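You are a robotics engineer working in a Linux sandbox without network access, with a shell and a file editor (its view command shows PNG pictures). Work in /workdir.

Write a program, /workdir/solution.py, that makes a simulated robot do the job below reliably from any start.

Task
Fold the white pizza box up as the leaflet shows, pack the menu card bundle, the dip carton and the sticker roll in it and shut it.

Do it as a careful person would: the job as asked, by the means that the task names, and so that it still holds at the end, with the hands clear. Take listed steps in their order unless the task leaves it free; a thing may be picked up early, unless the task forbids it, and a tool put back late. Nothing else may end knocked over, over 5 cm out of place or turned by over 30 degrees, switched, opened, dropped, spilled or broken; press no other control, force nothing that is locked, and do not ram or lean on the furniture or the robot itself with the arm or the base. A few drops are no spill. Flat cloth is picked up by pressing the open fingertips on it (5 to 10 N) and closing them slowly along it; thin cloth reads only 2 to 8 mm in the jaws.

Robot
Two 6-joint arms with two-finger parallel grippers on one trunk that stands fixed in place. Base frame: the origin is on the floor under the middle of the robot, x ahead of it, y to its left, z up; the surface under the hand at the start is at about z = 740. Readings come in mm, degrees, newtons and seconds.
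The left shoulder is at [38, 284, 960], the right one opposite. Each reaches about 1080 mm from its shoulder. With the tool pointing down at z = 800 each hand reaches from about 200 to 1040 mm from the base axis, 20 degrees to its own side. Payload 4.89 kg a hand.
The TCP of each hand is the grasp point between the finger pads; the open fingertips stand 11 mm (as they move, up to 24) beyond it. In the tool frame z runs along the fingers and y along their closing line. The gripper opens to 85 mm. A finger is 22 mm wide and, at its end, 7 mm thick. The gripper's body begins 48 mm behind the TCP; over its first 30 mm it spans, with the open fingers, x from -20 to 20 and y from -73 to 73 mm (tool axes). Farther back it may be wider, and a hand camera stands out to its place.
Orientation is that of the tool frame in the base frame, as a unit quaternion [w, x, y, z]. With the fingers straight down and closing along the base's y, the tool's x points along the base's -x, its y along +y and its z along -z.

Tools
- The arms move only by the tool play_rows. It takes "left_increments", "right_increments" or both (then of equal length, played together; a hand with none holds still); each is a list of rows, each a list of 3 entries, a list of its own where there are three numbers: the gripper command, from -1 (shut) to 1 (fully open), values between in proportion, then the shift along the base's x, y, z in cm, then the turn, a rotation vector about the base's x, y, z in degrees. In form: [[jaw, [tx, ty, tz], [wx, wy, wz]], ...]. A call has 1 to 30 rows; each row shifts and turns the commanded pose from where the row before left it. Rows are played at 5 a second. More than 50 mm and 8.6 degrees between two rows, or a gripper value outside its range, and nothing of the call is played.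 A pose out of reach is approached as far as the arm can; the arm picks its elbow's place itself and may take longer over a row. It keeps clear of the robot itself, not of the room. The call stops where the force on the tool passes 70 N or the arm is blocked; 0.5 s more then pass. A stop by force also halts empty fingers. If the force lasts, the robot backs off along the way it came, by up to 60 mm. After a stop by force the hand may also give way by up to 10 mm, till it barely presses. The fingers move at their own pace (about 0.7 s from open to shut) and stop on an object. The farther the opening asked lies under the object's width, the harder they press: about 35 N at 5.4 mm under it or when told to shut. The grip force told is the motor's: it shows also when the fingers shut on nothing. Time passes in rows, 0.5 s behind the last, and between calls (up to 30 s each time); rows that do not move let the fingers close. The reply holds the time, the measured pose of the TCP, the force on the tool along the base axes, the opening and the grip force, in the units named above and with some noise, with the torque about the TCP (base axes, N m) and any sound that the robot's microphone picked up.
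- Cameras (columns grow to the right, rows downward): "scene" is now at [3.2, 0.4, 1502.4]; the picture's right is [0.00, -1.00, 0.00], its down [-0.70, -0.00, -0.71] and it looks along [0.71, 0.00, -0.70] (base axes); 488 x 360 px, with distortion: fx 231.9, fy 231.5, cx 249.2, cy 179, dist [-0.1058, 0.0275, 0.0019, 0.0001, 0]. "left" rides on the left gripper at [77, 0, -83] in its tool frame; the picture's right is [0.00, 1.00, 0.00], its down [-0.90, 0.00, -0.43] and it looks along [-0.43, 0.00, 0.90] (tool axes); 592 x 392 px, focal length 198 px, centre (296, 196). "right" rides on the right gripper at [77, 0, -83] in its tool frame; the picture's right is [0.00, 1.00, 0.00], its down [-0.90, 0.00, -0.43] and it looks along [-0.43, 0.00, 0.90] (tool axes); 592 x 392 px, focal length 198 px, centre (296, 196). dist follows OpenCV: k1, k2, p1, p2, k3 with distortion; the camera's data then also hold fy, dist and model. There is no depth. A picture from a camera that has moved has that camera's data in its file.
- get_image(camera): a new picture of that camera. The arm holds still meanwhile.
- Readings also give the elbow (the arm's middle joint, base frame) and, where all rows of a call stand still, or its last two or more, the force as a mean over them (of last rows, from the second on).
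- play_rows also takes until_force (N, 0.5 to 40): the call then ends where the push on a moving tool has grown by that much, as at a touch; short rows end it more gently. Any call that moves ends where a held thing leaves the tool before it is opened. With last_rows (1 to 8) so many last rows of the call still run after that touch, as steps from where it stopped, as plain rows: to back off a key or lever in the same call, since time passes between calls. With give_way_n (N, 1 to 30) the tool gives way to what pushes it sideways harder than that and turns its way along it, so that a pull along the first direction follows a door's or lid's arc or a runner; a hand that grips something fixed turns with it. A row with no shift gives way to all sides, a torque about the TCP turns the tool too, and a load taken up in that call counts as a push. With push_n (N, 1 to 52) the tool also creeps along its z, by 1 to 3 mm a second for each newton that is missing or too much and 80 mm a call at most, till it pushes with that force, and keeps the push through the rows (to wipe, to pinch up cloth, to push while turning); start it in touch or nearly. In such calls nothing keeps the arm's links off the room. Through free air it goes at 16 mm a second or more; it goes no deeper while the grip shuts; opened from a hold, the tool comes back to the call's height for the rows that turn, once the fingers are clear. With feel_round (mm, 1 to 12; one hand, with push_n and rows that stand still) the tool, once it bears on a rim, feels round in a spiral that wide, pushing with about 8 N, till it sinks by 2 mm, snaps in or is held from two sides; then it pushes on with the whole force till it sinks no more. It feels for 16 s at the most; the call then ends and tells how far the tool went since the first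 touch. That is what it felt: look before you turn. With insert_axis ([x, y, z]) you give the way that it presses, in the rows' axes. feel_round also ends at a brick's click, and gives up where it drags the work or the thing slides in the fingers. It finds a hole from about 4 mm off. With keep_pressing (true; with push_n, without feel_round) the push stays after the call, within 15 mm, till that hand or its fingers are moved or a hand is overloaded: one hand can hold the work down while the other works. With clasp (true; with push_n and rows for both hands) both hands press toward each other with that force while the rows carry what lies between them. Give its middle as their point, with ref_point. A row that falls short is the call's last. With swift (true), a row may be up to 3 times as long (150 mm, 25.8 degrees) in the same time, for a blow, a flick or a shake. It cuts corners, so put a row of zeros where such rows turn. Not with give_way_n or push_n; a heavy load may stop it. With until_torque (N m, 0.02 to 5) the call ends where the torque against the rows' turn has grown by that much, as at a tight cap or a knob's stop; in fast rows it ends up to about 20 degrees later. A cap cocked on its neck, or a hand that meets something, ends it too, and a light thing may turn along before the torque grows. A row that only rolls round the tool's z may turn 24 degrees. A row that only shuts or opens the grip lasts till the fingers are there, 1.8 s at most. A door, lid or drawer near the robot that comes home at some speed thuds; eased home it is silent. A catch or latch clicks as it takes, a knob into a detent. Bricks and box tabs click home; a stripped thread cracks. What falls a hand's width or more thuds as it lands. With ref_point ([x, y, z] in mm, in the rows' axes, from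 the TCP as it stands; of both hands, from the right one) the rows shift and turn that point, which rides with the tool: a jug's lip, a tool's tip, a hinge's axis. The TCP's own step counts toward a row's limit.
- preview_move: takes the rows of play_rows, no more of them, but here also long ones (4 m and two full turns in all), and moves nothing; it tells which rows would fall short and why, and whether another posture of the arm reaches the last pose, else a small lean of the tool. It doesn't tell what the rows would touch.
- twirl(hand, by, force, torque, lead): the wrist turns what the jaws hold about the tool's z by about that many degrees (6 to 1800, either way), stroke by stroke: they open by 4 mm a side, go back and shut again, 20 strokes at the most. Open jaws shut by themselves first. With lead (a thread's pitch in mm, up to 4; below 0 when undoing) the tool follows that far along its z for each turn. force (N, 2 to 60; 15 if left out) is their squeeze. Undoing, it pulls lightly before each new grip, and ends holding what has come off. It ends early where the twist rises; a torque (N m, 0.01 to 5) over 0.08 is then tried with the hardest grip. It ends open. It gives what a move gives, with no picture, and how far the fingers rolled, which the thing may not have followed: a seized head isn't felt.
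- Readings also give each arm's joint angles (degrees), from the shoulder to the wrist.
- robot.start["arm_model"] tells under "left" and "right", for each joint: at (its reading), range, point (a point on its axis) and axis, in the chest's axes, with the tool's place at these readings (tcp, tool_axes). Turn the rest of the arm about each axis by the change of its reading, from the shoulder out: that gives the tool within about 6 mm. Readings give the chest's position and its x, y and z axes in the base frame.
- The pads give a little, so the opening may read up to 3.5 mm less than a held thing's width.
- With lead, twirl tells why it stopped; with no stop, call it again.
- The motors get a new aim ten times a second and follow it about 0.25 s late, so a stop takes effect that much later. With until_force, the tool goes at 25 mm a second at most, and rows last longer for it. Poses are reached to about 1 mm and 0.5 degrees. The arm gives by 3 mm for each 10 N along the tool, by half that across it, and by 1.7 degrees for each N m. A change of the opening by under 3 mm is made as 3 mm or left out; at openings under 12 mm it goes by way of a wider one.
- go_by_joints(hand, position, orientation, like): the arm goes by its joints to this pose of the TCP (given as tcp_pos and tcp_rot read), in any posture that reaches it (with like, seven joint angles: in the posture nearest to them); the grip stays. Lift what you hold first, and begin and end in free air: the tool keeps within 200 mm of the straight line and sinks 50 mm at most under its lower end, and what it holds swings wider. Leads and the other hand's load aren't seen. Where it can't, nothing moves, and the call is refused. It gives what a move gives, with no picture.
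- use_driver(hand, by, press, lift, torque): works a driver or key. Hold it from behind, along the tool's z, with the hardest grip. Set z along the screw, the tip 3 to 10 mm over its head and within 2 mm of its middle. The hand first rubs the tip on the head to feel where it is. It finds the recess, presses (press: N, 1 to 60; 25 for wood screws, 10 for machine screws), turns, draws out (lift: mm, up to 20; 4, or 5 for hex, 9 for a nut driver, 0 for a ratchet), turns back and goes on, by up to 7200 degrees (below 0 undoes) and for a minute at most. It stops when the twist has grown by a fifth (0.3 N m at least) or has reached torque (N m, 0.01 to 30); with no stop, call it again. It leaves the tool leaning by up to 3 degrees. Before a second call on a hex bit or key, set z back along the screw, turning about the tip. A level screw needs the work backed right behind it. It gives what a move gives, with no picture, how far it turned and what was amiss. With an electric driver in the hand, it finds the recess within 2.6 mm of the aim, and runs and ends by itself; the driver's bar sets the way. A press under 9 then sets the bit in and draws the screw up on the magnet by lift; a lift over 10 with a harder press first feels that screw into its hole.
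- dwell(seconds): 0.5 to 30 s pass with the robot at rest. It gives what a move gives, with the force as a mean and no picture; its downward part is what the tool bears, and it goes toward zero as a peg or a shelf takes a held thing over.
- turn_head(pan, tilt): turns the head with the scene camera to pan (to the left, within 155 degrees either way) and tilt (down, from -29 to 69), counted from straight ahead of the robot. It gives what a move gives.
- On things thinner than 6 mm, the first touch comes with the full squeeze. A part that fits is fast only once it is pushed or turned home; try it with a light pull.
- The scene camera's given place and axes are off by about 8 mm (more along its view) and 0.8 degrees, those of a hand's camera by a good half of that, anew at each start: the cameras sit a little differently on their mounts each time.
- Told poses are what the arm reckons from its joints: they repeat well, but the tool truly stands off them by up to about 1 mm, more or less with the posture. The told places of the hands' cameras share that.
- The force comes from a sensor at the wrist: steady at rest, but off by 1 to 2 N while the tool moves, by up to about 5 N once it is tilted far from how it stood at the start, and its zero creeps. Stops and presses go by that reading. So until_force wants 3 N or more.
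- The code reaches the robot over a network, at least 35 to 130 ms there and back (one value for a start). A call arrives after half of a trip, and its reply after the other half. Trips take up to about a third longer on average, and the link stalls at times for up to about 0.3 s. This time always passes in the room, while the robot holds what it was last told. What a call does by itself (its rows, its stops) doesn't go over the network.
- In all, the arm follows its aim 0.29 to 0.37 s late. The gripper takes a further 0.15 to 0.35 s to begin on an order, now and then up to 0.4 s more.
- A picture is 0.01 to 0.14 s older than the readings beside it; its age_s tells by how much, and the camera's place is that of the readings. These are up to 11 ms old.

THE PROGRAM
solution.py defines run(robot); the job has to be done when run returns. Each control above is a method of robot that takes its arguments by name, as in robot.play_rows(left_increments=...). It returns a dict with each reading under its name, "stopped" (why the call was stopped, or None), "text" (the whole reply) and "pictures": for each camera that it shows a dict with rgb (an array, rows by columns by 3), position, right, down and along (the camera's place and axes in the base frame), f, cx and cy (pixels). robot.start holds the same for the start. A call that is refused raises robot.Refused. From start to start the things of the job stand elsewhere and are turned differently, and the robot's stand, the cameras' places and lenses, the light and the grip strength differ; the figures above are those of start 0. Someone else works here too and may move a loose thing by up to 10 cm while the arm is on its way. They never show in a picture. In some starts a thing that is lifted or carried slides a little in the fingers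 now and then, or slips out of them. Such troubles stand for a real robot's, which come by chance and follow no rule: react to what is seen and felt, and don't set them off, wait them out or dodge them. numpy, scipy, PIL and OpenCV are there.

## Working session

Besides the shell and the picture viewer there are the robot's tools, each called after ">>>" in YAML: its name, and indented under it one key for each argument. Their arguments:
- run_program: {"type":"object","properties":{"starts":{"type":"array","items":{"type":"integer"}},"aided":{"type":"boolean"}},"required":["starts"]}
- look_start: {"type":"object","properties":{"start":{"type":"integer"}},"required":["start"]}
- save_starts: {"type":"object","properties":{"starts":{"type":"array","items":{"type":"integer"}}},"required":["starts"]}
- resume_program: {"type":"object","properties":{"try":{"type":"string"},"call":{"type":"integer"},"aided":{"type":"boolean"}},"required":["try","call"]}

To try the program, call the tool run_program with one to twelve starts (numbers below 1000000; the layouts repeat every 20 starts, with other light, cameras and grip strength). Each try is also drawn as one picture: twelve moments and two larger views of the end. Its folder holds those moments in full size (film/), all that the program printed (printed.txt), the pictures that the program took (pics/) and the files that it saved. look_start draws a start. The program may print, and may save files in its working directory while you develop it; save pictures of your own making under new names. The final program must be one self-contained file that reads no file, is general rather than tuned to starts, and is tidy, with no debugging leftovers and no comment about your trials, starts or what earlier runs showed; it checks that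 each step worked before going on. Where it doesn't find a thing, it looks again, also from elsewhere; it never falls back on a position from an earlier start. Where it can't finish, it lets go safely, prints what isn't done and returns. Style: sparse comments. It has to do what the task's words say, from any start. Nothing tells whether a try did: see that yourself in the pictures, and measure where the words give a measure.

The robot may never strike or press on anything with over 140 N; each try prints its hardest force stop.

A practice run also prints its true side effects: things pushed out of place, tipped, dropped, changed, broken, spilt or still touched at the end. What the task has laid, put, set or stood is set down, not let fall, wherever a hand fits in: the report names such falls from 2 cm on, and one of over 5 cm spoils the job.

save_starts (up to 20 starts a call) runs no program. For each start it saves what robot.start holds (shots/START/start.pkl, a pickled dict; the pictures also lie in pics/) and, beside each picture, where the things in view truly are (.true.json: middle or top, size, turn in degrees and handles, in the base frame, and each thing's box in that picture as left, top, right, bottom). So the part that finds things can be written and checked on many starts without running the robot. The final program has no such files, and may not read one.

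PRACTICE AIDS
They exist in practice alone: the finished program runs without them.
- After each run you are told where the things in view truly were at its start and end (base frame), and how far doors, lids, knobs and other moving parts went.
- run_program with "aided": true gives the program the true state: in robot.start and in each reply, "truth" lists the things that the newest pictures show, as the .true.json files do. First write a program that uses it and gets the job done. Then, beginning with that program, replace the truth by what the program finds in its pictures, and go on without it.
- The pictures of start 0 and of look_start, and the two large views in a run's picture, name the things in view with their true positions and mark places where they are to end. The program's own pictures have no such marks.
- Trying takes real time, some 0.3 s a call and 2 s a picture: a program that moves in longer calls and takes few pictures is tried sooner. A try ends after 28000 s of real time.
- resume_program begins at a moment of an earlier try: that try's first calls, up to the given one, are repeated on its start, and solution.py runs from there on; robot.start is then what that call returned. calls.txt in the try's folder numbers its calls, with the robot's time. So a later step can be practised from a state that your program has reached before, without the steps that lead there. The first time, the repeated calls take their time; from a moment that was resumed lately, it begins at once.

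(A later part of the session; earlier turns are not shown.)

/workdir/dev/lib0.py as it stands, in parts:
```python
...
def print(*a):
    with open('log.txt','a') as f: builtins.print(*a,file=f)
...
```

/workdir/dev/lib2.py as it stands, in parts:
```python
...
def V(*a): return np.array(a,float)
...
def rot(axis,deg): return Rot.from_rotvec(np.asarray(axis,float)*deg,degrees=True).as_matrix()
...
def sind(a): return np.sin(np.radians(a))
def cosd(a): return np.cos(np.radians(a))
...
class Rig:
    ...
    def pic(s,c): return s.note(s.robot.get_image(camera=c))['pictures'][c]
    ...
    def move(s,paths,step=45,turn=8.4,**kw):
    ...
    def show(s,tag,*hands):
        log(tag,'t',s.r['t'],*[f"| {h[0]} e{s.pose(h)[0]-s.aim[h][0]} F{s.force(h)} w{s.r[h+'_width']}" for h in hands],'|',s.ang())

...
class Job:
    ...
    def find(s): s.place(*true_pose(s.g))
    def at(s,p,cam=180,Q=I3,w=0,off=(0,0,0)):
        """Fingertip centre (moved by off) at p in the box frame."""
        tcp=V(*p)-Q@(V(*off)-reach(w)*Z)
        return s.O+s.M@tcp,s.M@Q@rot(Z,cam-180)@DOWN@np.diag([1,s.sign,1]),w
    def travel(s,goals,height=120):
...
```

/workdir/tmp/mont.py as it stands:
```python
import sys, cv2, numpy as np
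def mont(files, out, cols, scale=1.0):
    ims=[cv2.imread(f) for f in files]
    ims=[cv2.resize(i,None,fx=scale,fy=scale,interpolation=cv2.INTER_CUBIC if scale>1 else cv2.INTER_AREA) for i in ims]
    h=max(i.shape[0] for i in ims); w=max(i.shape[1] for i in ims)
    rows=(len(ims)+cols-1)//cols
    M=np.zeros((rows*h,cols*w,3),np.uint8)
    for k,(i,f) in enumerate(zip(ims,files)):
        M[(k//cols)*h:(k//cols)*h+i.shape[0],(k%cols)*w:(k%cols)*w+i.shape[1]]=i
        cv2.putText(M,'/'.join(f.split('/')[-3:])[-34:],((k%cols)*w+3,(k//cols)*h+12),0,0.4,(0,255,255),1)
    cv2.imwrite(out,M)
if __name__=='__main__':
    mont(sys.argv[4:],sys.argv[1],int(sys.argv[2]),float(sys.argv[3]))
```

```bash
cd /workdir; cat dev/lib2.py
```

```text
import numpy as np, cv2, time, pickle, builtins
from scipy.spatial.transform import Rotation as Rot
np.set_printoptions(precision=1,suppress=True,linewidth=200)
def log(*a):
    with open('log.txt','a') as f: builtins.print(*a,file=f)
HANDS=('left','right')
DOWN=np.diag([-1.,1,-1])
def V(*a): return np.array(a,float)
X,Y,Z=np.eye(3)
I3=np.eye(3)
def rot(axis,deg): return Rot.from_rotvec(np.asarray(axis,float)*deg,degrees=True).as_matrix()
def lean(lx,ly): return rot(V(-ly,lx,0),1)
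def sind(a): return np.sin(np.radians(a))
def cosd(a): return np.cos(np.radians(a))
def reach(w): return float(np.interp(w,[0,21,43,64,85],[24.5,24.6,22.8,18.6,11.5]))

class Rig:
    def __init__(s,robot):
        s.robot=robot; s.r=robot.start
        s.width={h:float(min(85,s.r[h+'_width'])) for h in HANDS}
        s.aim={h:s.pose(h) for h in HANDS}
        s.T={}; s.seen=[]; s.note(s.r)
    def note(s,r):
        if 'left_tcp_pos' in r: s.r=r
        for t in r.get('truth') or []: s.T[t['name'].replace('white pizza box ','')]=t
        s.seen=[t['name'].replace('white pizza box ','') for t in r.get('truth') or []]
        return r
    def pose(s,h):
        q=s.r[h+'_tcp_rot']
        return np.array(s.r[h+'_tcp_pos'],float),Rot.from_quat([*q[1:],q[0]]).as_matrix()
    def force(s,h): return np.array(s.r[h+'_force'])
    def pic(s,c): return s.note(s.robot.get_image(camera=c))['pictures'][c]
    def steps(s,h,path,step,turn):
        (p0,R0),out=s.aim[h],[]
        for p,R,w in path:
            v=Rot.from_matrix(R@R0.T).as_rotvec(degrees=True)
            n=int(max(1,np.ceil(np.linalg.norm(p-p0)/step-1e-6),np.ceil(np.linalg.norm(v)/turn-1e-6)))
            out+=[(p0+(p-p0)*k/n,rot(v,k/n)@R0,w) for k in range(1,n+1)]
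            p0,R0=p,R
        return out
    def move(s,paths,step=45,turn=8.4,**kw):
        todo={h:s.steps(h,p,step,turn) for h,p in paths.items()}
        n=max(map(len,todo.values()))
        todo={h:t+t[-1:]*(n-len(t)) for h,t in todo.items()}
        while n>0:
            rows={}
            for h,t in todo.items():
                rows[h+'_increments']=out=[]
                p0,R0=s.aim[h]
                for p,R,w in t[:30]:
                    out.append([w/42.5-1,((p-p0)/10).tolist(),Rot.from_matrix(R@R0.T).as_rotvec(degrees=True).tolist()])
                    p0,R0,s.width[h]=p,R,w
                s.aim[h]=(p0,R0)
            r=s.note(s.robot.play_rows(**rows,**kw))
            extra=[l for l in r['text'].split('\n') if not l.startswith(('left_','right_','t:','chest','head','left joints','right joints','stopped'))]
            if extra: log('  >>',extra)
            if r['stopped']:
                if 'until_force' not in kw: log('STOP',r['stopped'][:120])
                for h in todo: s.aim[h]=s.pose(h)
                if 'held thing' in r['stopped']:
                    k=int(r['stopped'].split('row ')[1].split()[0])
                    return s.move({h:t[max(k-2,0):] for h,t in todo.items()},step,turn,**kw)
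                return r['stopped']
            todo={h:t[30:] for h,t in todo.items()}; n-=30
        return None
    def ang(s):
        b=s.T.get('white pizza box')
        if not b: return ''
        return ' '.join(['box',*[str(int(v)) for v in b['centre']],str(b['yaw']),str(b['tilt'])]+[(''.join(w[0] for w in n.split()) if n!='lid' else n)+'=%.0f'%s.T[n]['now'] for n in sorted(s.seen) if abs(s.T[n].get('now',0))>0.6])
    def show(s,tag,*hands):
        log(tag,'t',s.r['t'],*[f"| {h[0]} e{s.pose(h)[0]-s.aim[h][0]} F{s.force(h)} w{s.r[h+'_width']}" for h in hands],'|',s.ang())

def true_pose(g):
    T=g.T; c=V(*T['white pizza box']['centre'][:2]); a=np.radians(T['white pizza box']['yaw'])
    M={'left side':(-86.5,0),'right side':(86.5,0),'front wall':(0,-91.5),'back wall':(0,91.5)}
    if abs(T.get('back wall',{'now':9})['now'])<1: M.update({'lid':(0,144.5),'lid flap':(0,317.7)})
    P=[(M[n],T[n]['pivot'][:2]) for n in M if n in g.seen]+[((0,0),c)]
    m,p=np.array([q[0] for q in P],float),np.array([q[1] for q in P],float)
    dm,dp=m-m.mean(0),p-p.mean(0)
    if len(P)>2: a=np.arctan2((dm[:,0]*dp[:,1]-dm[:,1]*dp[:,0]).sum(),(dm*dp).sum())
    R=np.array([[np.cos(a),-np.sin(a)],[np.sin(a),np.cos(a)]])
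    return (*(p.mean(0)-R@m.mean(0)),np.degrees(a))

class Job:
    def __init__(s,robot):
        s.g=Rig(robot); s.table=740.
        if 'white pizza box' not in s.g.T or 'back wall' not in s.g.T: [s.g.pic(c) for c in ('left','right','scene')]
        s.place(*true_pose(s.g))
    def place(s,x,y,yaw):
        s.O=V(x,y,s.table); s.M=rot(Z,yaw); s.sign=1 if cosd(yaw)>0 else -1
        s.M[:,0]*=s.sign
        s.L,s.F=HANDS[::s.sign]
    def find(s): s.place(*true_pose(s.g))
    def at(s,p,cam=180,Q=I3,w=0,off=(0,0,0)):
        """Fingertip centre (moved by off) at p in the box frame."""
        tcp=V(*p)-Q@(V(*off)-reach(w)*Z)
        return s.O+s.M@tcp,s.M@Q@rot(Z,cam-180)@DOWN@np.diag([1,s.sign,1]),w
    def travel(s,goals,height=120):
        paths={}
        for h,(p,R,w) in goals.items():
            p0,R0=s.g.aim[h]; z=s.table+25+height
            a0,a1=[np.degrees(np.arctan2(-r[1,0],-r[0,0])) for r in (R0,R)]
            t0,t1=[Rot.from_matrix(r@(rot(Z,a)@DOWN).T).as_rotvec(degrees=True) for r,a in ((R0,a0),(R,a1))]
            u,v=V(*p0[:2],max(z,p0[2])),V(*p[:2],max(z,p[2]))
            n=int(max(1,np.ceil(np.linalg.norm(v-u)/45),np.ceil((abs(a1-a0)+np.linalg.norm(t1-t0))/8.4)))
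            path=[(u,R0,s.g.width[h])] if u[2]>p0[2] else []
            path+=[(u+(v-u)*k,rot(t0+(t1-t0)*k,1)@rot(Z,a0+(a1-a0)*k)@DOWN,w) for k in np.arange(1,n+1)/n]
            paths[h]=path+[(p,R,w)]
        return s.g.move(paths)
    def press(s,h,newton=30):
        g=s.g; p,R=g.aim[h]; w=g.width[h]
        g.move({h:[(p-30*Z,R,w)]},until_force=3)
        p,R=g.aim[h]; log('card z',(p+R[:,2]*reach(w))[2])
        back=V(40,284 if h=='left' else -284,0)-p; back[2]=0; back*=0.07*newton/np.linalg.norm(back)
        g.move({h:[(p+back*k,R,w) for k in (.3,.6,.85,1,1)]},push_n=newton,keep_pressing=True,insert_axis=[0,0,-1])
    def unpress(s,h):
        g=s.g; p,R=g.aim[h]
        g.move({h:[(p+35*Z,R,g.width[h])]}); g.aim[h]=g.pose(h)
    def pry(s,h,hinge,u,L,cam,top=55,bite=(10,6)):
        g=s.g; hinge=V(*hinge,1.5); Q=rot(np.cross(Z,u),4)
        def P(a,r): return s.at(hinge+(r*cosd(a)+1.5*sind(a))*u+(r*sind(a)-1.5*cosd(a))*Z,cam,Q,0,-11*u)
        p,R,_=P(0,L+5); s.travel({h:(p+10*Z,R,0)})
        g.move({h:[(p-10*Z,R,0)]},until_force=3)
        dz=(g.aim[h][0]-p)[2]-1; log('dz',dz)
        def P2(a,r):
            p,R,w=P(a,r); return p+dz*Z,R,w
        g.move({h:[P2(0,L-k) for k in (0,bite[0]/2,bite[0])]}); g.show('bite',h)
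        g.move({h:[P2(a,L-np.interp(a,[15,55],bite)) for a in np.linspace(0,top,7)[1:]]}); g.show('pried',h)
        g.move({h:[P2(top*.8,L),P2(top*.55,L+8)]}); g.show('let',h)
    def sweep(s,h,hinge,u,L,cam,start,top,shift=V(0,0,0),hold=0,back=True):
        g=s.g; hinge=V(*hinge,1.5)
        def P(a,out=0):
            deep=np.interp(a,[30,90],[18,13]); r=L-deep*(a>90)
            c=hinge+(r*cosd(a)+1.5*sind(a)+out)*u+(r*sind(a)-1.5*cosd(a)-deep*(a<=90))*Z
            c[2]=max(c[2],4)
            return s.at(c+shift*np.clip((a-60)/50,0,1),cam,I3,0,-11*u)
        o=L*(1-cosd(start))+6
        g.move({h:[P(start,o)]+[P(a,np.interp(a,[start,80],[-3,0])) for a in np.linspace(start,top,int((top-start)/10)+2)]+[P(top)]}); g.show('top',h)
        while hold>0:
            s.g.note(s.g.robot.dwell(seconds=min(hold,30))); hold-=30
            if hold<=0: s.g.show('held',h)
        if not back: return
        p=P(70,8)
        g.move({h:[P(a) for a in np.linspace(top,95,4)[1:]]+[(p[0]+35*Z,*p[1:])]}); g.show('off',h)
    def ear(s,h,side,end,wall=86,top=155):
        d=V(side*cosd(wall),0,sind(wall)); n=V(-side*sind(wall),0,cosd(wall)); base=V(side*86.5,end*88.2,1.5)
        def P(b,r=44,hgt=9):
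            t=end*Y*cosd(b)+n*sind(b); out=end*Y*sind(b)-n*cosd(b)
            c=base+hgt*d+r*t+1.5*out
            o=out*[1,1,0]; o/=np.linalg.norm(o)
            return s.at(c+o*(11*abs(o[0])+9*abs(o[1])),180)
        p=P(-45,40,20); s.travel({h:p},70)
        s.g.move({h:[P(b,44,np.interp(b,[0,90],[20,9])) for b in np.linspace(-25,top,14)]+[P(top)]*8}); s.g.show('ear',h)
        q=P(top-50)
        s.g.move({h:[q,(q[0]+60*Z,*q[1:])]}); s.g.show('off',h)
```

```bash
cd /workdir; cat dev/e4.py; echo ------; cat dev/e5.py; echo ------; cat dev/e6.py; cat dev/last; ls runs | tail -5
```

```text
def run(robot):
    j=Job(robot); g=j.g
    j.travel({j.F:j.at((-150,-60,150),180)})
    for side in (-1,1):
        j.travel({j.L:j.at((-side*45,25,15),180,lean(0,25))})
        j.press(j.L,40)
        g.pic(j.F); j.find()
        j.pry(j.F,(side*86.5,25),side*X,53.5,180)
        j.sweep(j.F,(side*86.5,15),side*X,53.5,180,22,160,-50*Y,hold=6)
        j.travel({j.F:j.at((0,-150,120),180)})
        j.unpress(j.L)
    g.pic(j.F)
    j.travel({j.L:j.at((0,200,15),90,lean(0,15))}); j.press(j.L); g.pic(j.L)
    for side,end in ((1,-1),(1,1),(-1,1),(-1,-1)):
        j.find()
        j.ear(j.F,side,end)
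    j.travel({j.F:j.at((0,-150,120),270)})
    j.unpress(j.L)
    j.travel({j.L:j.at((0,50,15),180,lean(0,25))})
    j.press(j.L,35); g.pic(j.L); g.pic(j.F); j.find(); g.show('hold',j.L)
    j.pry(j.F,(0,-148),-Y,53.5,270,top=60)
    def go(*yz):
        g.move({j.F:[j.at((0,y,z),270,I3,0,11*Y) for y,z in yz]}); g.show(f'{yz[-1]}',j.F)
    go((-206,4),(-196,4),(-190,14),(-183,26),(-174,38),(-163,50),(-150,60),(-135,68),(-120,73),(-105,76),(-90,77),(-75,77),(-62,74))
    go((-90,80),(-120,85),(-160,90))
    j.travel({j.F:j.at((0,-175,70),180,lean(0,-20),30,18*Y)},90); g.pic(j.F); j.find(); g.show('ready')
    def st(*yzt,w=30):
        g.move({j.F:[j.at((0,y,z),180,lean(0,-t),w,(w/2+3)*Y) for y,z,t in yzt]}); g.show(f'{yzt[-1]}',j.F)
    st((-150,72,20),(-130,78,20),(-110,84,20),(-95,86,20))
    st((-82,83,20),(-72,76,20)); st((-65,68,20),(-62,60,20)); st((-61,50,14)); st((-61,40,7)); st((-61,30,0));st((-61,20,0))
    for w in (20,12,0):
        g.move({j.F:[j.at((0,-88,20),180,I3,w)]*4}); g.show(f'w{w}',j.F)
    g.move({j.F:[j.at((0,-88,20),180,I3,30)]*4+[j.at((0,-88,100),180,I3,30)]}); g.pic(j.F); g.show('end',j.F)
------
def run(robot):
    j=Job(robot); g=j.g; g.width[j.L]=0
    j.find(); g.show('ready',j.L)
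    j.travel({j.F:j.at((0,-88,70),270)},80)
    for z in (56,52,49,46,43,40,38):
        g.move({j.F:[j.at((0,-88,z),270)]}); g.show(f'z{z}',j.F)
        if g.force(j.F)[2]>52: break
    log(g.r['text'])
    g.note(robot.dwell(seconds=5)); g.show('held',j.F)
    g.move({j.F:[j.at((0,-88,70),270),j.at((0,-40,70),90+90)]}); g.pic(j.F); g.show('end',j.F)
    g.move({j.F:[j.at((0,-20,20),90)]}); g.pic(j.F)
------
def run(robot):
    j=Job(robot); g=j.g; g.width[j.L]=0
    j.travel({j.L:j.at((-100,330,150),180),j.F:j.at((0,-20,150),180)}); g.pic(j.L)
    for side in (-1,1):
        j.travel({j.F:j.at((-side*45,220,15),180,lean(0,-25))})
        j.press(j.F,40); g.pic(j.L); j.find()
        j.pry(j.L,(side*82,220),side*X,44,180)
        j.sweep(j.L,(side*82,230),side*X,44,180,22,176,45*Y,hold=5)
        j.travel({j.L:j.at((0,350,120),180)})
        j.unpress(j.F)
    j.travel({j.F:j.at((0,200,15),180,lean(0,-25))})
    j.press(j.F,40); g.pic(j.L); j.find()
    j.pry(j.L,(0,317.7),Y,44,90)
    j.sweep(j.L,(0,317.7),Y,44,90,22,176,hold=5)
    j.travel({j.L:j.at((0,350,120),90)})
    j.unpress(j.F)
    j.travel({j.F:j.at((0,-20,15),180,lean(0,-25))})
    j.press(j.F,30); g.pic(j.L); j.find(); g.show('ready')
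    j.pry(j.L,(0,91.5),Y,227.7,90,top=60,bite=(4,4))
    g.pic(j.L); g.pic('scene'); g.show('end')
#!/bin/bash
d=$(ls -d /workdir/runs/* | tail -1); echo $d; cat $(find $d -name log.txt) | cut -c1-260 | sed -e 's/  */ /g' -e 's/w0.0 | box//' | grep -v -e '^dz' -e '^card' | if [ -z "$1" ]; then cat; else sed -E "s/ ($1)=[-0-9]+//g"; fi
022_start16
023_start16
024_start16
025_start16
026_start16
```

```bash
cd /workdir; ls runs/026_start16 runs/026_start16/*; dev/last 'lbe|rbe|lfe|rfe' | tail -30; ls start0 start0/pics shots/16 shots/16/pics
```

```text
runs/026_start16/calls.txt
runs/026_start16/film.png
runs/026_start16/log.txt
runs/026_start16/printed.txt
runs/026_start16/solution.py

runs/026_start16:
calls.txt
film
film.png
log.txt
pics
printed.txt
solution.py

runs/026_start16/film:
00_181s.png
01_191s.png
02_203s.png
03_215s.png
04_231s.png
05_245s.png
06_261s.png
07_275s.png
08_291s.png
09_307s.png
10_309s.png
11_309s.png

runs/026_start16/pics:
142_right.json
142_right.png
144_left.json
144_left.png
148_left.json
148_left.png
164_left.json
164_left.png
180_left.json
180_left.png
196_left.json
196_left.png
203_left.json
203_left.png
204_scene.json
204_scene.png
/workdir/runs/026_start16
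bite t 218.1 | l e[-7.9 -0.4 1. ] F[-22.9 0.1 10.2]  661 6 742 2.0 0 iw=91 ls=89 rs=89 wt=88
pried t 220.1 | l e[-4.5 -0.4 1.3] F[-14.4 0.5 7.9]  661 6 742 2.0 0 iw=91 llw=46 ls=89 rs=89 wt=88
let t 221.2 | l e[ 0.1 0.1 -0.4] F[ 0.1 0. -0.4]  661 6 742 2.0 0 iw=91 llw=19 ls=89 rs=89 wt=88
top t 225.8 | l e[ 1.3 -1.4 1.7] F[ 0.3 -1.9 4.6]  661 6 742 2.0 0 iw=91 llw=170 ls=89 rs=89 wt=88
held t 231.4 | l e[ 1.3 -1.3 1.3] F[ 0.5 -1.6 4. ]  661 6 742 2.0 0 iw=91 llw=171 ls=89 rs=89 wt=88
off t 233.1 | l e[-0.1 -0.4 -0.7] F[ 0.3 0.3 -0.2]  661 6 742 2.0 0 iw=91 llw=100 ls=89 rs=89 wt=88
bite t 247.3 | l e[8.2 1.1 3. ] F[25.8 1.7 0.1]  659 5 742 2.0 0 iw=91 llw=100 ls=89 rlw=2 rs=89
pried t 249.2 | l e[3.3 0.7 3.3] F[11.1 0.9 5.9]  659 5 742 2.0 0 iw=91 llw=100 ls=89 rlw=50 rs=89
let t 250.4 | l e[-0.9 0.1 -0.4] F[-0.1 0.1 -0.1]  659 5 742 2.0 0 iw=91 llw=100 ls=89 rlw=21 rs=89
top t 255.0 | l e[-0.5 0. 1.5] F[-1.5 -1.5 4.9]  659 5 742 2.0 0 iw=91 llw=100 ls=89 rlw=171 rs=89 wt=88
held t 260.5 | l e[-0.5 0.1 1.1] F[-1.2 -1.3 4.1]  659 5 742 2.0 0 iw=91 llw=100 ls=89 rlw=172 rs=89 wt=88
off t 262.3 | l e[-0.8 -0. -0.1] F[-0.1 0.1 0. ]  659 5 742 2.0 0 iw=91 llw=100 ls=89 rlw=101 rs=89
bite t 277.8 | l e[-0.7 7.9 1.2] F[-0.4 22.8 2. ]  660 3 742 2.0 0 iw=91 llw=100 ls=89 rlw=101 rs=89 wt=88
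pried t 279.8 | l e[-0.3 3. 2.9] F[-1.7 10.4 7. ]  660 2 742 2.0 0 iw=91 llw=100 ls=89 lf=49 rlw=101 rs=89 wt=88
let t 280.9 | l e[-1.1 0.4 0.1] F[ 0.2 -0.3 -0.3]  660 2 742 2.0 0 iw=91 llw=100 ls=89 lf=20 rlw=101 rs=89 wt=88
top t 285.5 | l e[-0.4 -0.6 1.6] F[ 0.9 -0.7 3.2]  660 2 742 2.0 0 iw=91 llw=100 ls=89 lf=171 rlw=101 rs=89 wt=88
held t 291.1 | l e[-0.4 -0.6 1.3] F[ 1.1 -0.5 2.7]  660 2 742 2.0 0 iw=91 llw=100 ls=89 lf=171 rlw=101 rs=89 wt=88
off t 292.6 | l e[-1.5 0.4 -0.6] F[0. 0. 0.1]  660 2 742 2.0 0 iw=91 llw=100 ls=89 lf=101 rlw=101 rs=89 wt=88
ready t 300.9 | box 660 2 742 2.0 0 iw=90 llw=100 ls=89 lf=101 rlw=101 rs=89 wt=91
bite t 305.5 | l e[0.4 2.7 1. ] F[-1.7 8.3 2.4]  660 2 742 2.0 0 iw=86 llw=100 ls=90 lf=101 rlw=101 rs=90 wt=95
pried t 307.5 | l e[ 0.5 0.3 -0.5] F[-0.1 0.6 -0.5]  660 1 742 2.0 0 bw=2 iw=85 llw=100 ls=90 lid=4 lf=100 rlw=101 rs=90 wt=95
let t 309.0 | l e[ 1. -0.6 -0. ] F[0.2 0.3 0.2]  660 1 741 2.0 0 bw=2 iw=85 llw=100 ls=90 lid=4 lf=100 rlw=101 rs=90 wt=95
end t 309.0 | box 660 1 741 2.0 0 bw=2 iw=85 llw=100 ls=90 lid=4 lf=100 rlw=101 rs=90 wt=95
shots/16:
pics
start.pkl

shots/16/pics:
000_left.json
000_left.png
000_left.true.json
000_right.json
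000_right.png
000_right.true.json
000_scene.json
000_scene.png
000_scene.true.json

start0:
pics

start0/pics:
000_left.json
000_left.png
000_right.json
000_right.png
000_scene.json
000_scene.png
```

View /workdir/runs/026_start16/film.png

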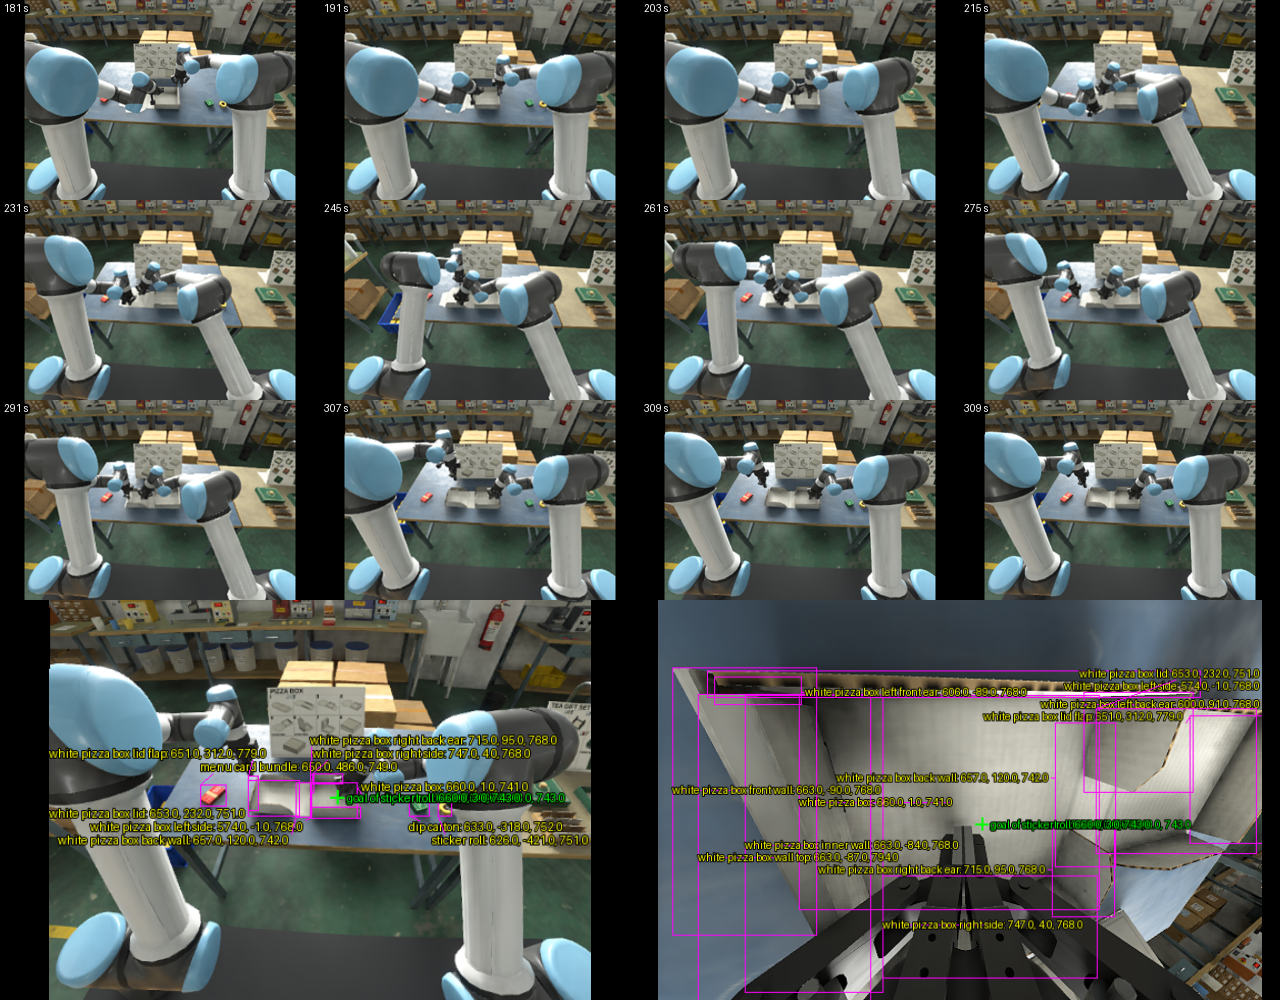

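```bash
cd /workdir; cat runs/026_start16/calls.txt | tail -32; python3 -c "
import json
for t in json.load(open('shots/16/pics/000_scene.true.json')) if isinstance(json.load(open('shots/16/pics/000_scene.true.json')),list) else json.load(open('shots/16/pics/000_scene.true.json')).items(): print(t)
"
```

```text
132 249.2 s play_rows
133 250.4 s play_rows
134 255.0 s play_rows
135 260.5 s dwell
136 262.3 s play_rows
137 264.4 s play_rows
138 265.4 s play_rows
139 267.8 s play_rows
140 269.3 s play_rows
141 271.0 s play_rows
142 271.1 s get_image
143 275.1 s play_rows
144 276.5 s play_rows
145 277.8 s play_rows
146 279.8 s play_rows
147 280.9 s play_rows
148 285.5 s play_rows
149 291.1 s dwell
150 292.6 s play_rows
151 294.2 s play_rows
152 295.1 s play_rows
153 298.1 s play_rows
154 299.1 s play_rows
155 300.9 s play_rows
156 301.0 s get_image
157 302.8 s play_rows
158 304.2 s play_rows
159 305.5 s play_rows
160 307.5 s play_rows
161 309.0 s play_rows
162 309.1 s get_image
163 309.2 s get_image
('time_s', 0.0)
('things', [{'name': 'white pizza box', 'centre': [656.0, 1.0, 741.0], 'size': [173.0, 183.0, 3.0], 'yaw': 2.0, 'tilt': 0, 'foot_top_z': [740.0, 743.0], 'box': [235, 165, 279, 196]}, {'name': 'menu card bundle', 'centre': [650.0, 486.0, 749.0], 'size': [90.0, 54.0, 18.0], 'yaw': 155.0, 'tilt': 0, 'foot_top_z': [740.0, 758.0], 'box': [135, 166, 159, 185]}, {'name': 'white pizza box inside', 'top': [656.0, 3.0, 743.0], 'size': [146.0, 146.0], 'yaw': 2.0}, {'name': 'dip carton', 'centre': [657.0, -266.0, 752.0], 'size': [50.0, 50.0, 24.0], 'yaw': 23.0, 'tilt': 0, 'foot_top_z': [740.0, 764.0], 'box': [311, 174, 328, 188]}, {'name': 'sticker roll', 'centre': [626.0, -421.0, 751.0], 'size': [52.0, 52.0, 22.0], 'yaw': 28.0, 'tilt': 0, 'foot_top_z': [740.0, 762.0], 'box':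 [350, 182, 364, 194]}, {'name': 'white pizza box inner wall', 'centre': [663.0, -176.0, 741.0], 'handles': [[663.0, -194.0, 741.0]], 'moves': 'turns', 'axis': [-1.0, -0.04, 0.0], 'pivot': [662.0, -150.0, 741.0], 'now': -0.0, 'shut_open': [90.0, 0.0], 'box': [290, 166, 306, 196]}, {'name': 'white pizza box left lid wing', 'centre': [545.0, 232.0, 741.0], 'handles': [[528.0, 244.0, 741.0]], 'moves': 'turns', 'axis': [-0.04, 1.0, 0.0], 'pivot': [565.0, 230.0, 741.0], 'now': 0.0, 'shut_open': [90.0, 0.0], 'box': [182, 194, 220, 204]}, {'name': 'white pizza box left back ear', 'centre': [539.0, 115.0, 741.0], 'handles': [[548.0, 138.0, 741.0]], 'moves': 'turns', 'axis': [1.0, 0.04, 0.0], 'pivot': [539.0, 85.0, 741.0], 'now': 0.0, 'shut_open': [90.0, 0.0], 'box': [220, 196, 235, 206]}, {'name': 'white pizza box lid', 'centre': [647.0, 232.0, 741.0], 'moves': 'turns', 'axis': [1.0, 0.04, 0.0], 'pivot': [651.0, 146.0, 741.0], 'now': 0.0, 'shut_open': [90.0, 0.0], 'box': [180, 165, 225, 195]}, {'name': 'white pizza box wall top', 'centre': [661.0, -147.0, 741.0], 'moves': 'turns', 'axis': [-1.0, -0.04, 0.0], 'pivot': [661.0, -143.0, 741.0], 'now': -0.0, 'shut_open': [90.0, 0.0], 'box': [288, 166, 295, 196]}, {'name': 'white pizza box back wall', 'centre': [652.0, 120.0, 741.0], 'moves': 'turns', 'axis': [1.0, 0.04, 0.0], 'pivot': [653.0, 93.0, 741.0], 'now': -0.0, 'shut_open': [90.0, 0.0], 'box': [222, 165, 236, 196]}, {'name': 'white pizza box front wall', 'centre': [660.0, -117.0, 741.0], 'moves': 'turns', 'axis': [-1.0, -0.04, 0.0], 'pivot': [659.0, -90.0, 741.0], 'now': -0.0, 'shut_open': [90.0, 0.0], 'box': [277, 165, 293, 197]}, {'name': 'white pizza box lid flap', 'centre': [643.0, 341.0, 741.0], 'handles': [[643.0, 356.0, 741.0]], 'moves': 'turns', 'axis': [1.0, 0.04, 0.0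], 'pivot': [644.0, 319.0, 741.0], 'now': 0.0, 'shut_open': [90.0, 0.0], 'box': [171, 166, 188, 194]}, {'name': 'white pizza box left front ear', 'centre': [547.0, -120.0, 741.0], 'handles': [[559.0, -143.0, 741.0]], 'moves': 'turns', 'axis': [-1.0, -0.04, 0.0], 'pivot': [546.0, -91.0, 741.0], 'now': -0.0, 'shut_open': [90.0, 0.0], 'box': [279, 197, 295, 207]}, {'name': 'white pizza box right lid wing', 'centre': [750.0, 240.0, 741.0], 'handles': [[766.0, 253.0, 741.0]], 'moves': 'turns', 'axis': [0.04, -1.0, 0.0], 'pivot': [729.0, 236.0, 741.0], 'now': 0.0, 'shut_open': [90.0, 0.0], 'box': [189, 159, 224, 166]}, {'name': 'white pizza box left side', 'centre': [543.0, -3.0, 741.0], 'moves': 'turns', 'axis': [-0.04, 1.0, 0.0], 'pivot': [570.0, -2.0, 741.0], 'now': 0.0, 'shut_open': [90.0, 0.0], 'box': [235, 195, 280, 207]}])
```

```bash
cd /workdir; ls tmp | head -50; ls runs/001_start*/pics runs/002_start3/pics | head -80
```

```text
a.png
b.png
c.png
geo.py
m.png
mont.py
runs/002_start3/pics:
000_left.json
000_left.png
000_right.json
000_right.png
000_scene.json
000_scene.png
003_left.json
003_left.png
006_left.json
006_left.png
008_left.json
008_left.png
010_left.json
010_left.png
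013_left.json
013_left.png
016_left.json
016_left.png
019_left.json
019_left.png
021_left.json
021_left.png
023_left.json
023_left.png
024_scene.json
024_scene.pngls: cannot access 'runs/001_start*/pics': No such file or directory
```

```bash
cd /workdir; ls runs; python3 tmp/mont.py tmp/m.png 3 1 runs/002_start3/pics/0{03,06,08,10,13,16,19,21,23}_left.png
```

```text
002_start3
003_start3
004_start3
005_start3
006_start3
007_start3
008_start3
009_start3
010_start3
011_start3
012_start3
013_start16
014_start16
015_start16
016_start16
017_start16
018_start16
019_start16
020_start16
021_start16
022_start16
023_start16
024_start16
025_start16
026_start16
```

View /workdir/tmp/m.png

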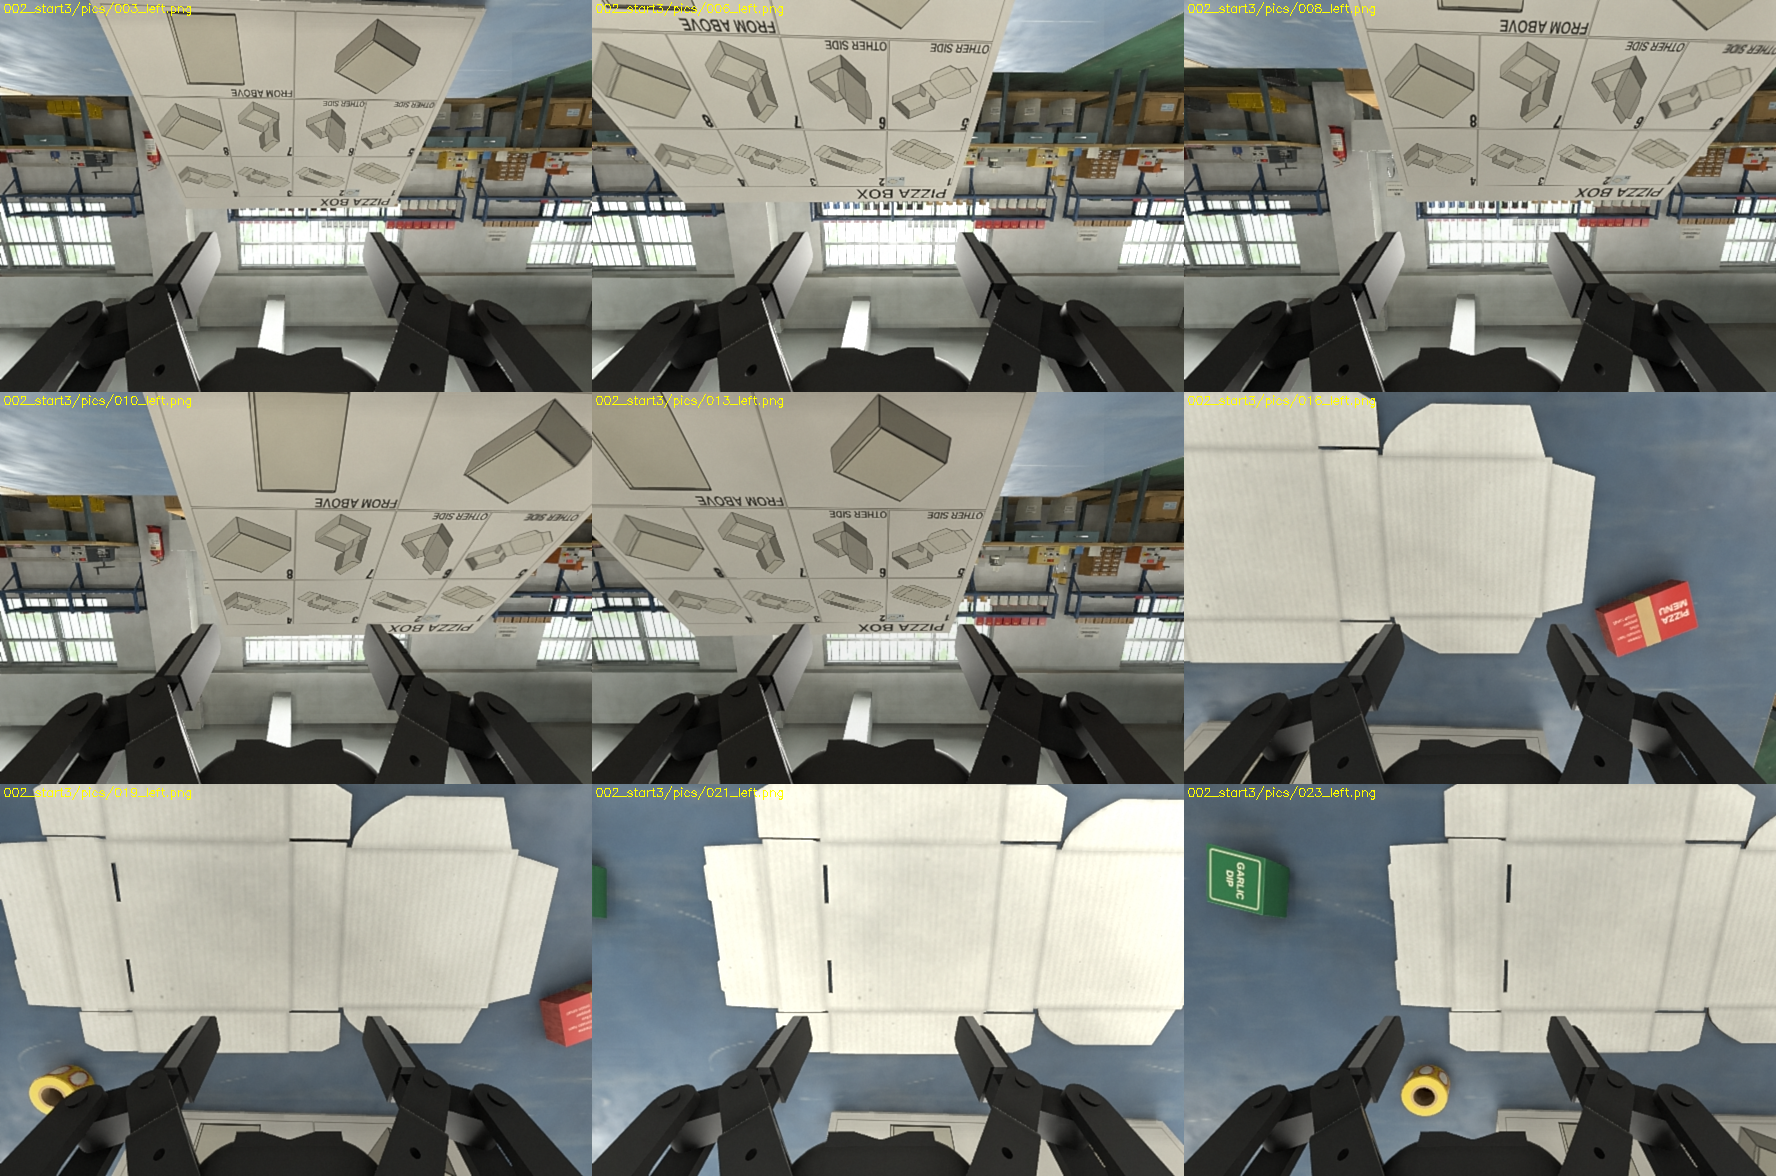

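```bash
cd /workdir; cat > dev/e7.py <<'EOF'
def run(robot):
    j=Job(robot); g=j.g; g.width[j.L]=0; g.width[j.F]=0
    g.pic(j.L); g.pic('scene'); j.find(); g.show('ready')
    h=j.L; u=Y; Q=rot(np.cross(Z,u),4)
    def P(a,r,hinge=V(0,91.5,1.5)): return j.at(hinge+(r*cosd(a)+1.5*sind(a))*u+(r*sind(a)-1.5*cosd(a))*Z,90,Q,0,-11*u)
    L=227.7
    p,R,_=P(0,L+5); j.travel({h:(p+10*Z,R,0)})
    g.move({h:[(p-10*Z,R,0)]},until_force=3)
    dz=(g.aim[h][0]-p)[2]-1
    def P2(a,r):
        p,R,w=P(a,r); return p+dz*Z,R,w
    g.move({h:[P2(0,L-k) for k in (0,4,7)]}); g.show('bite',h)
    for a in (2,4,6,9,12,16,20,25,30):
        g.move({h:[P2(a,L-7)]}); g.show(f'a{a}',h)
    g.pic(j.L); g.pic('scene'); g.show('end')
EOF
cat dev/lib2.py dev/e7.py > solution.py
```

```text
(no output)
```

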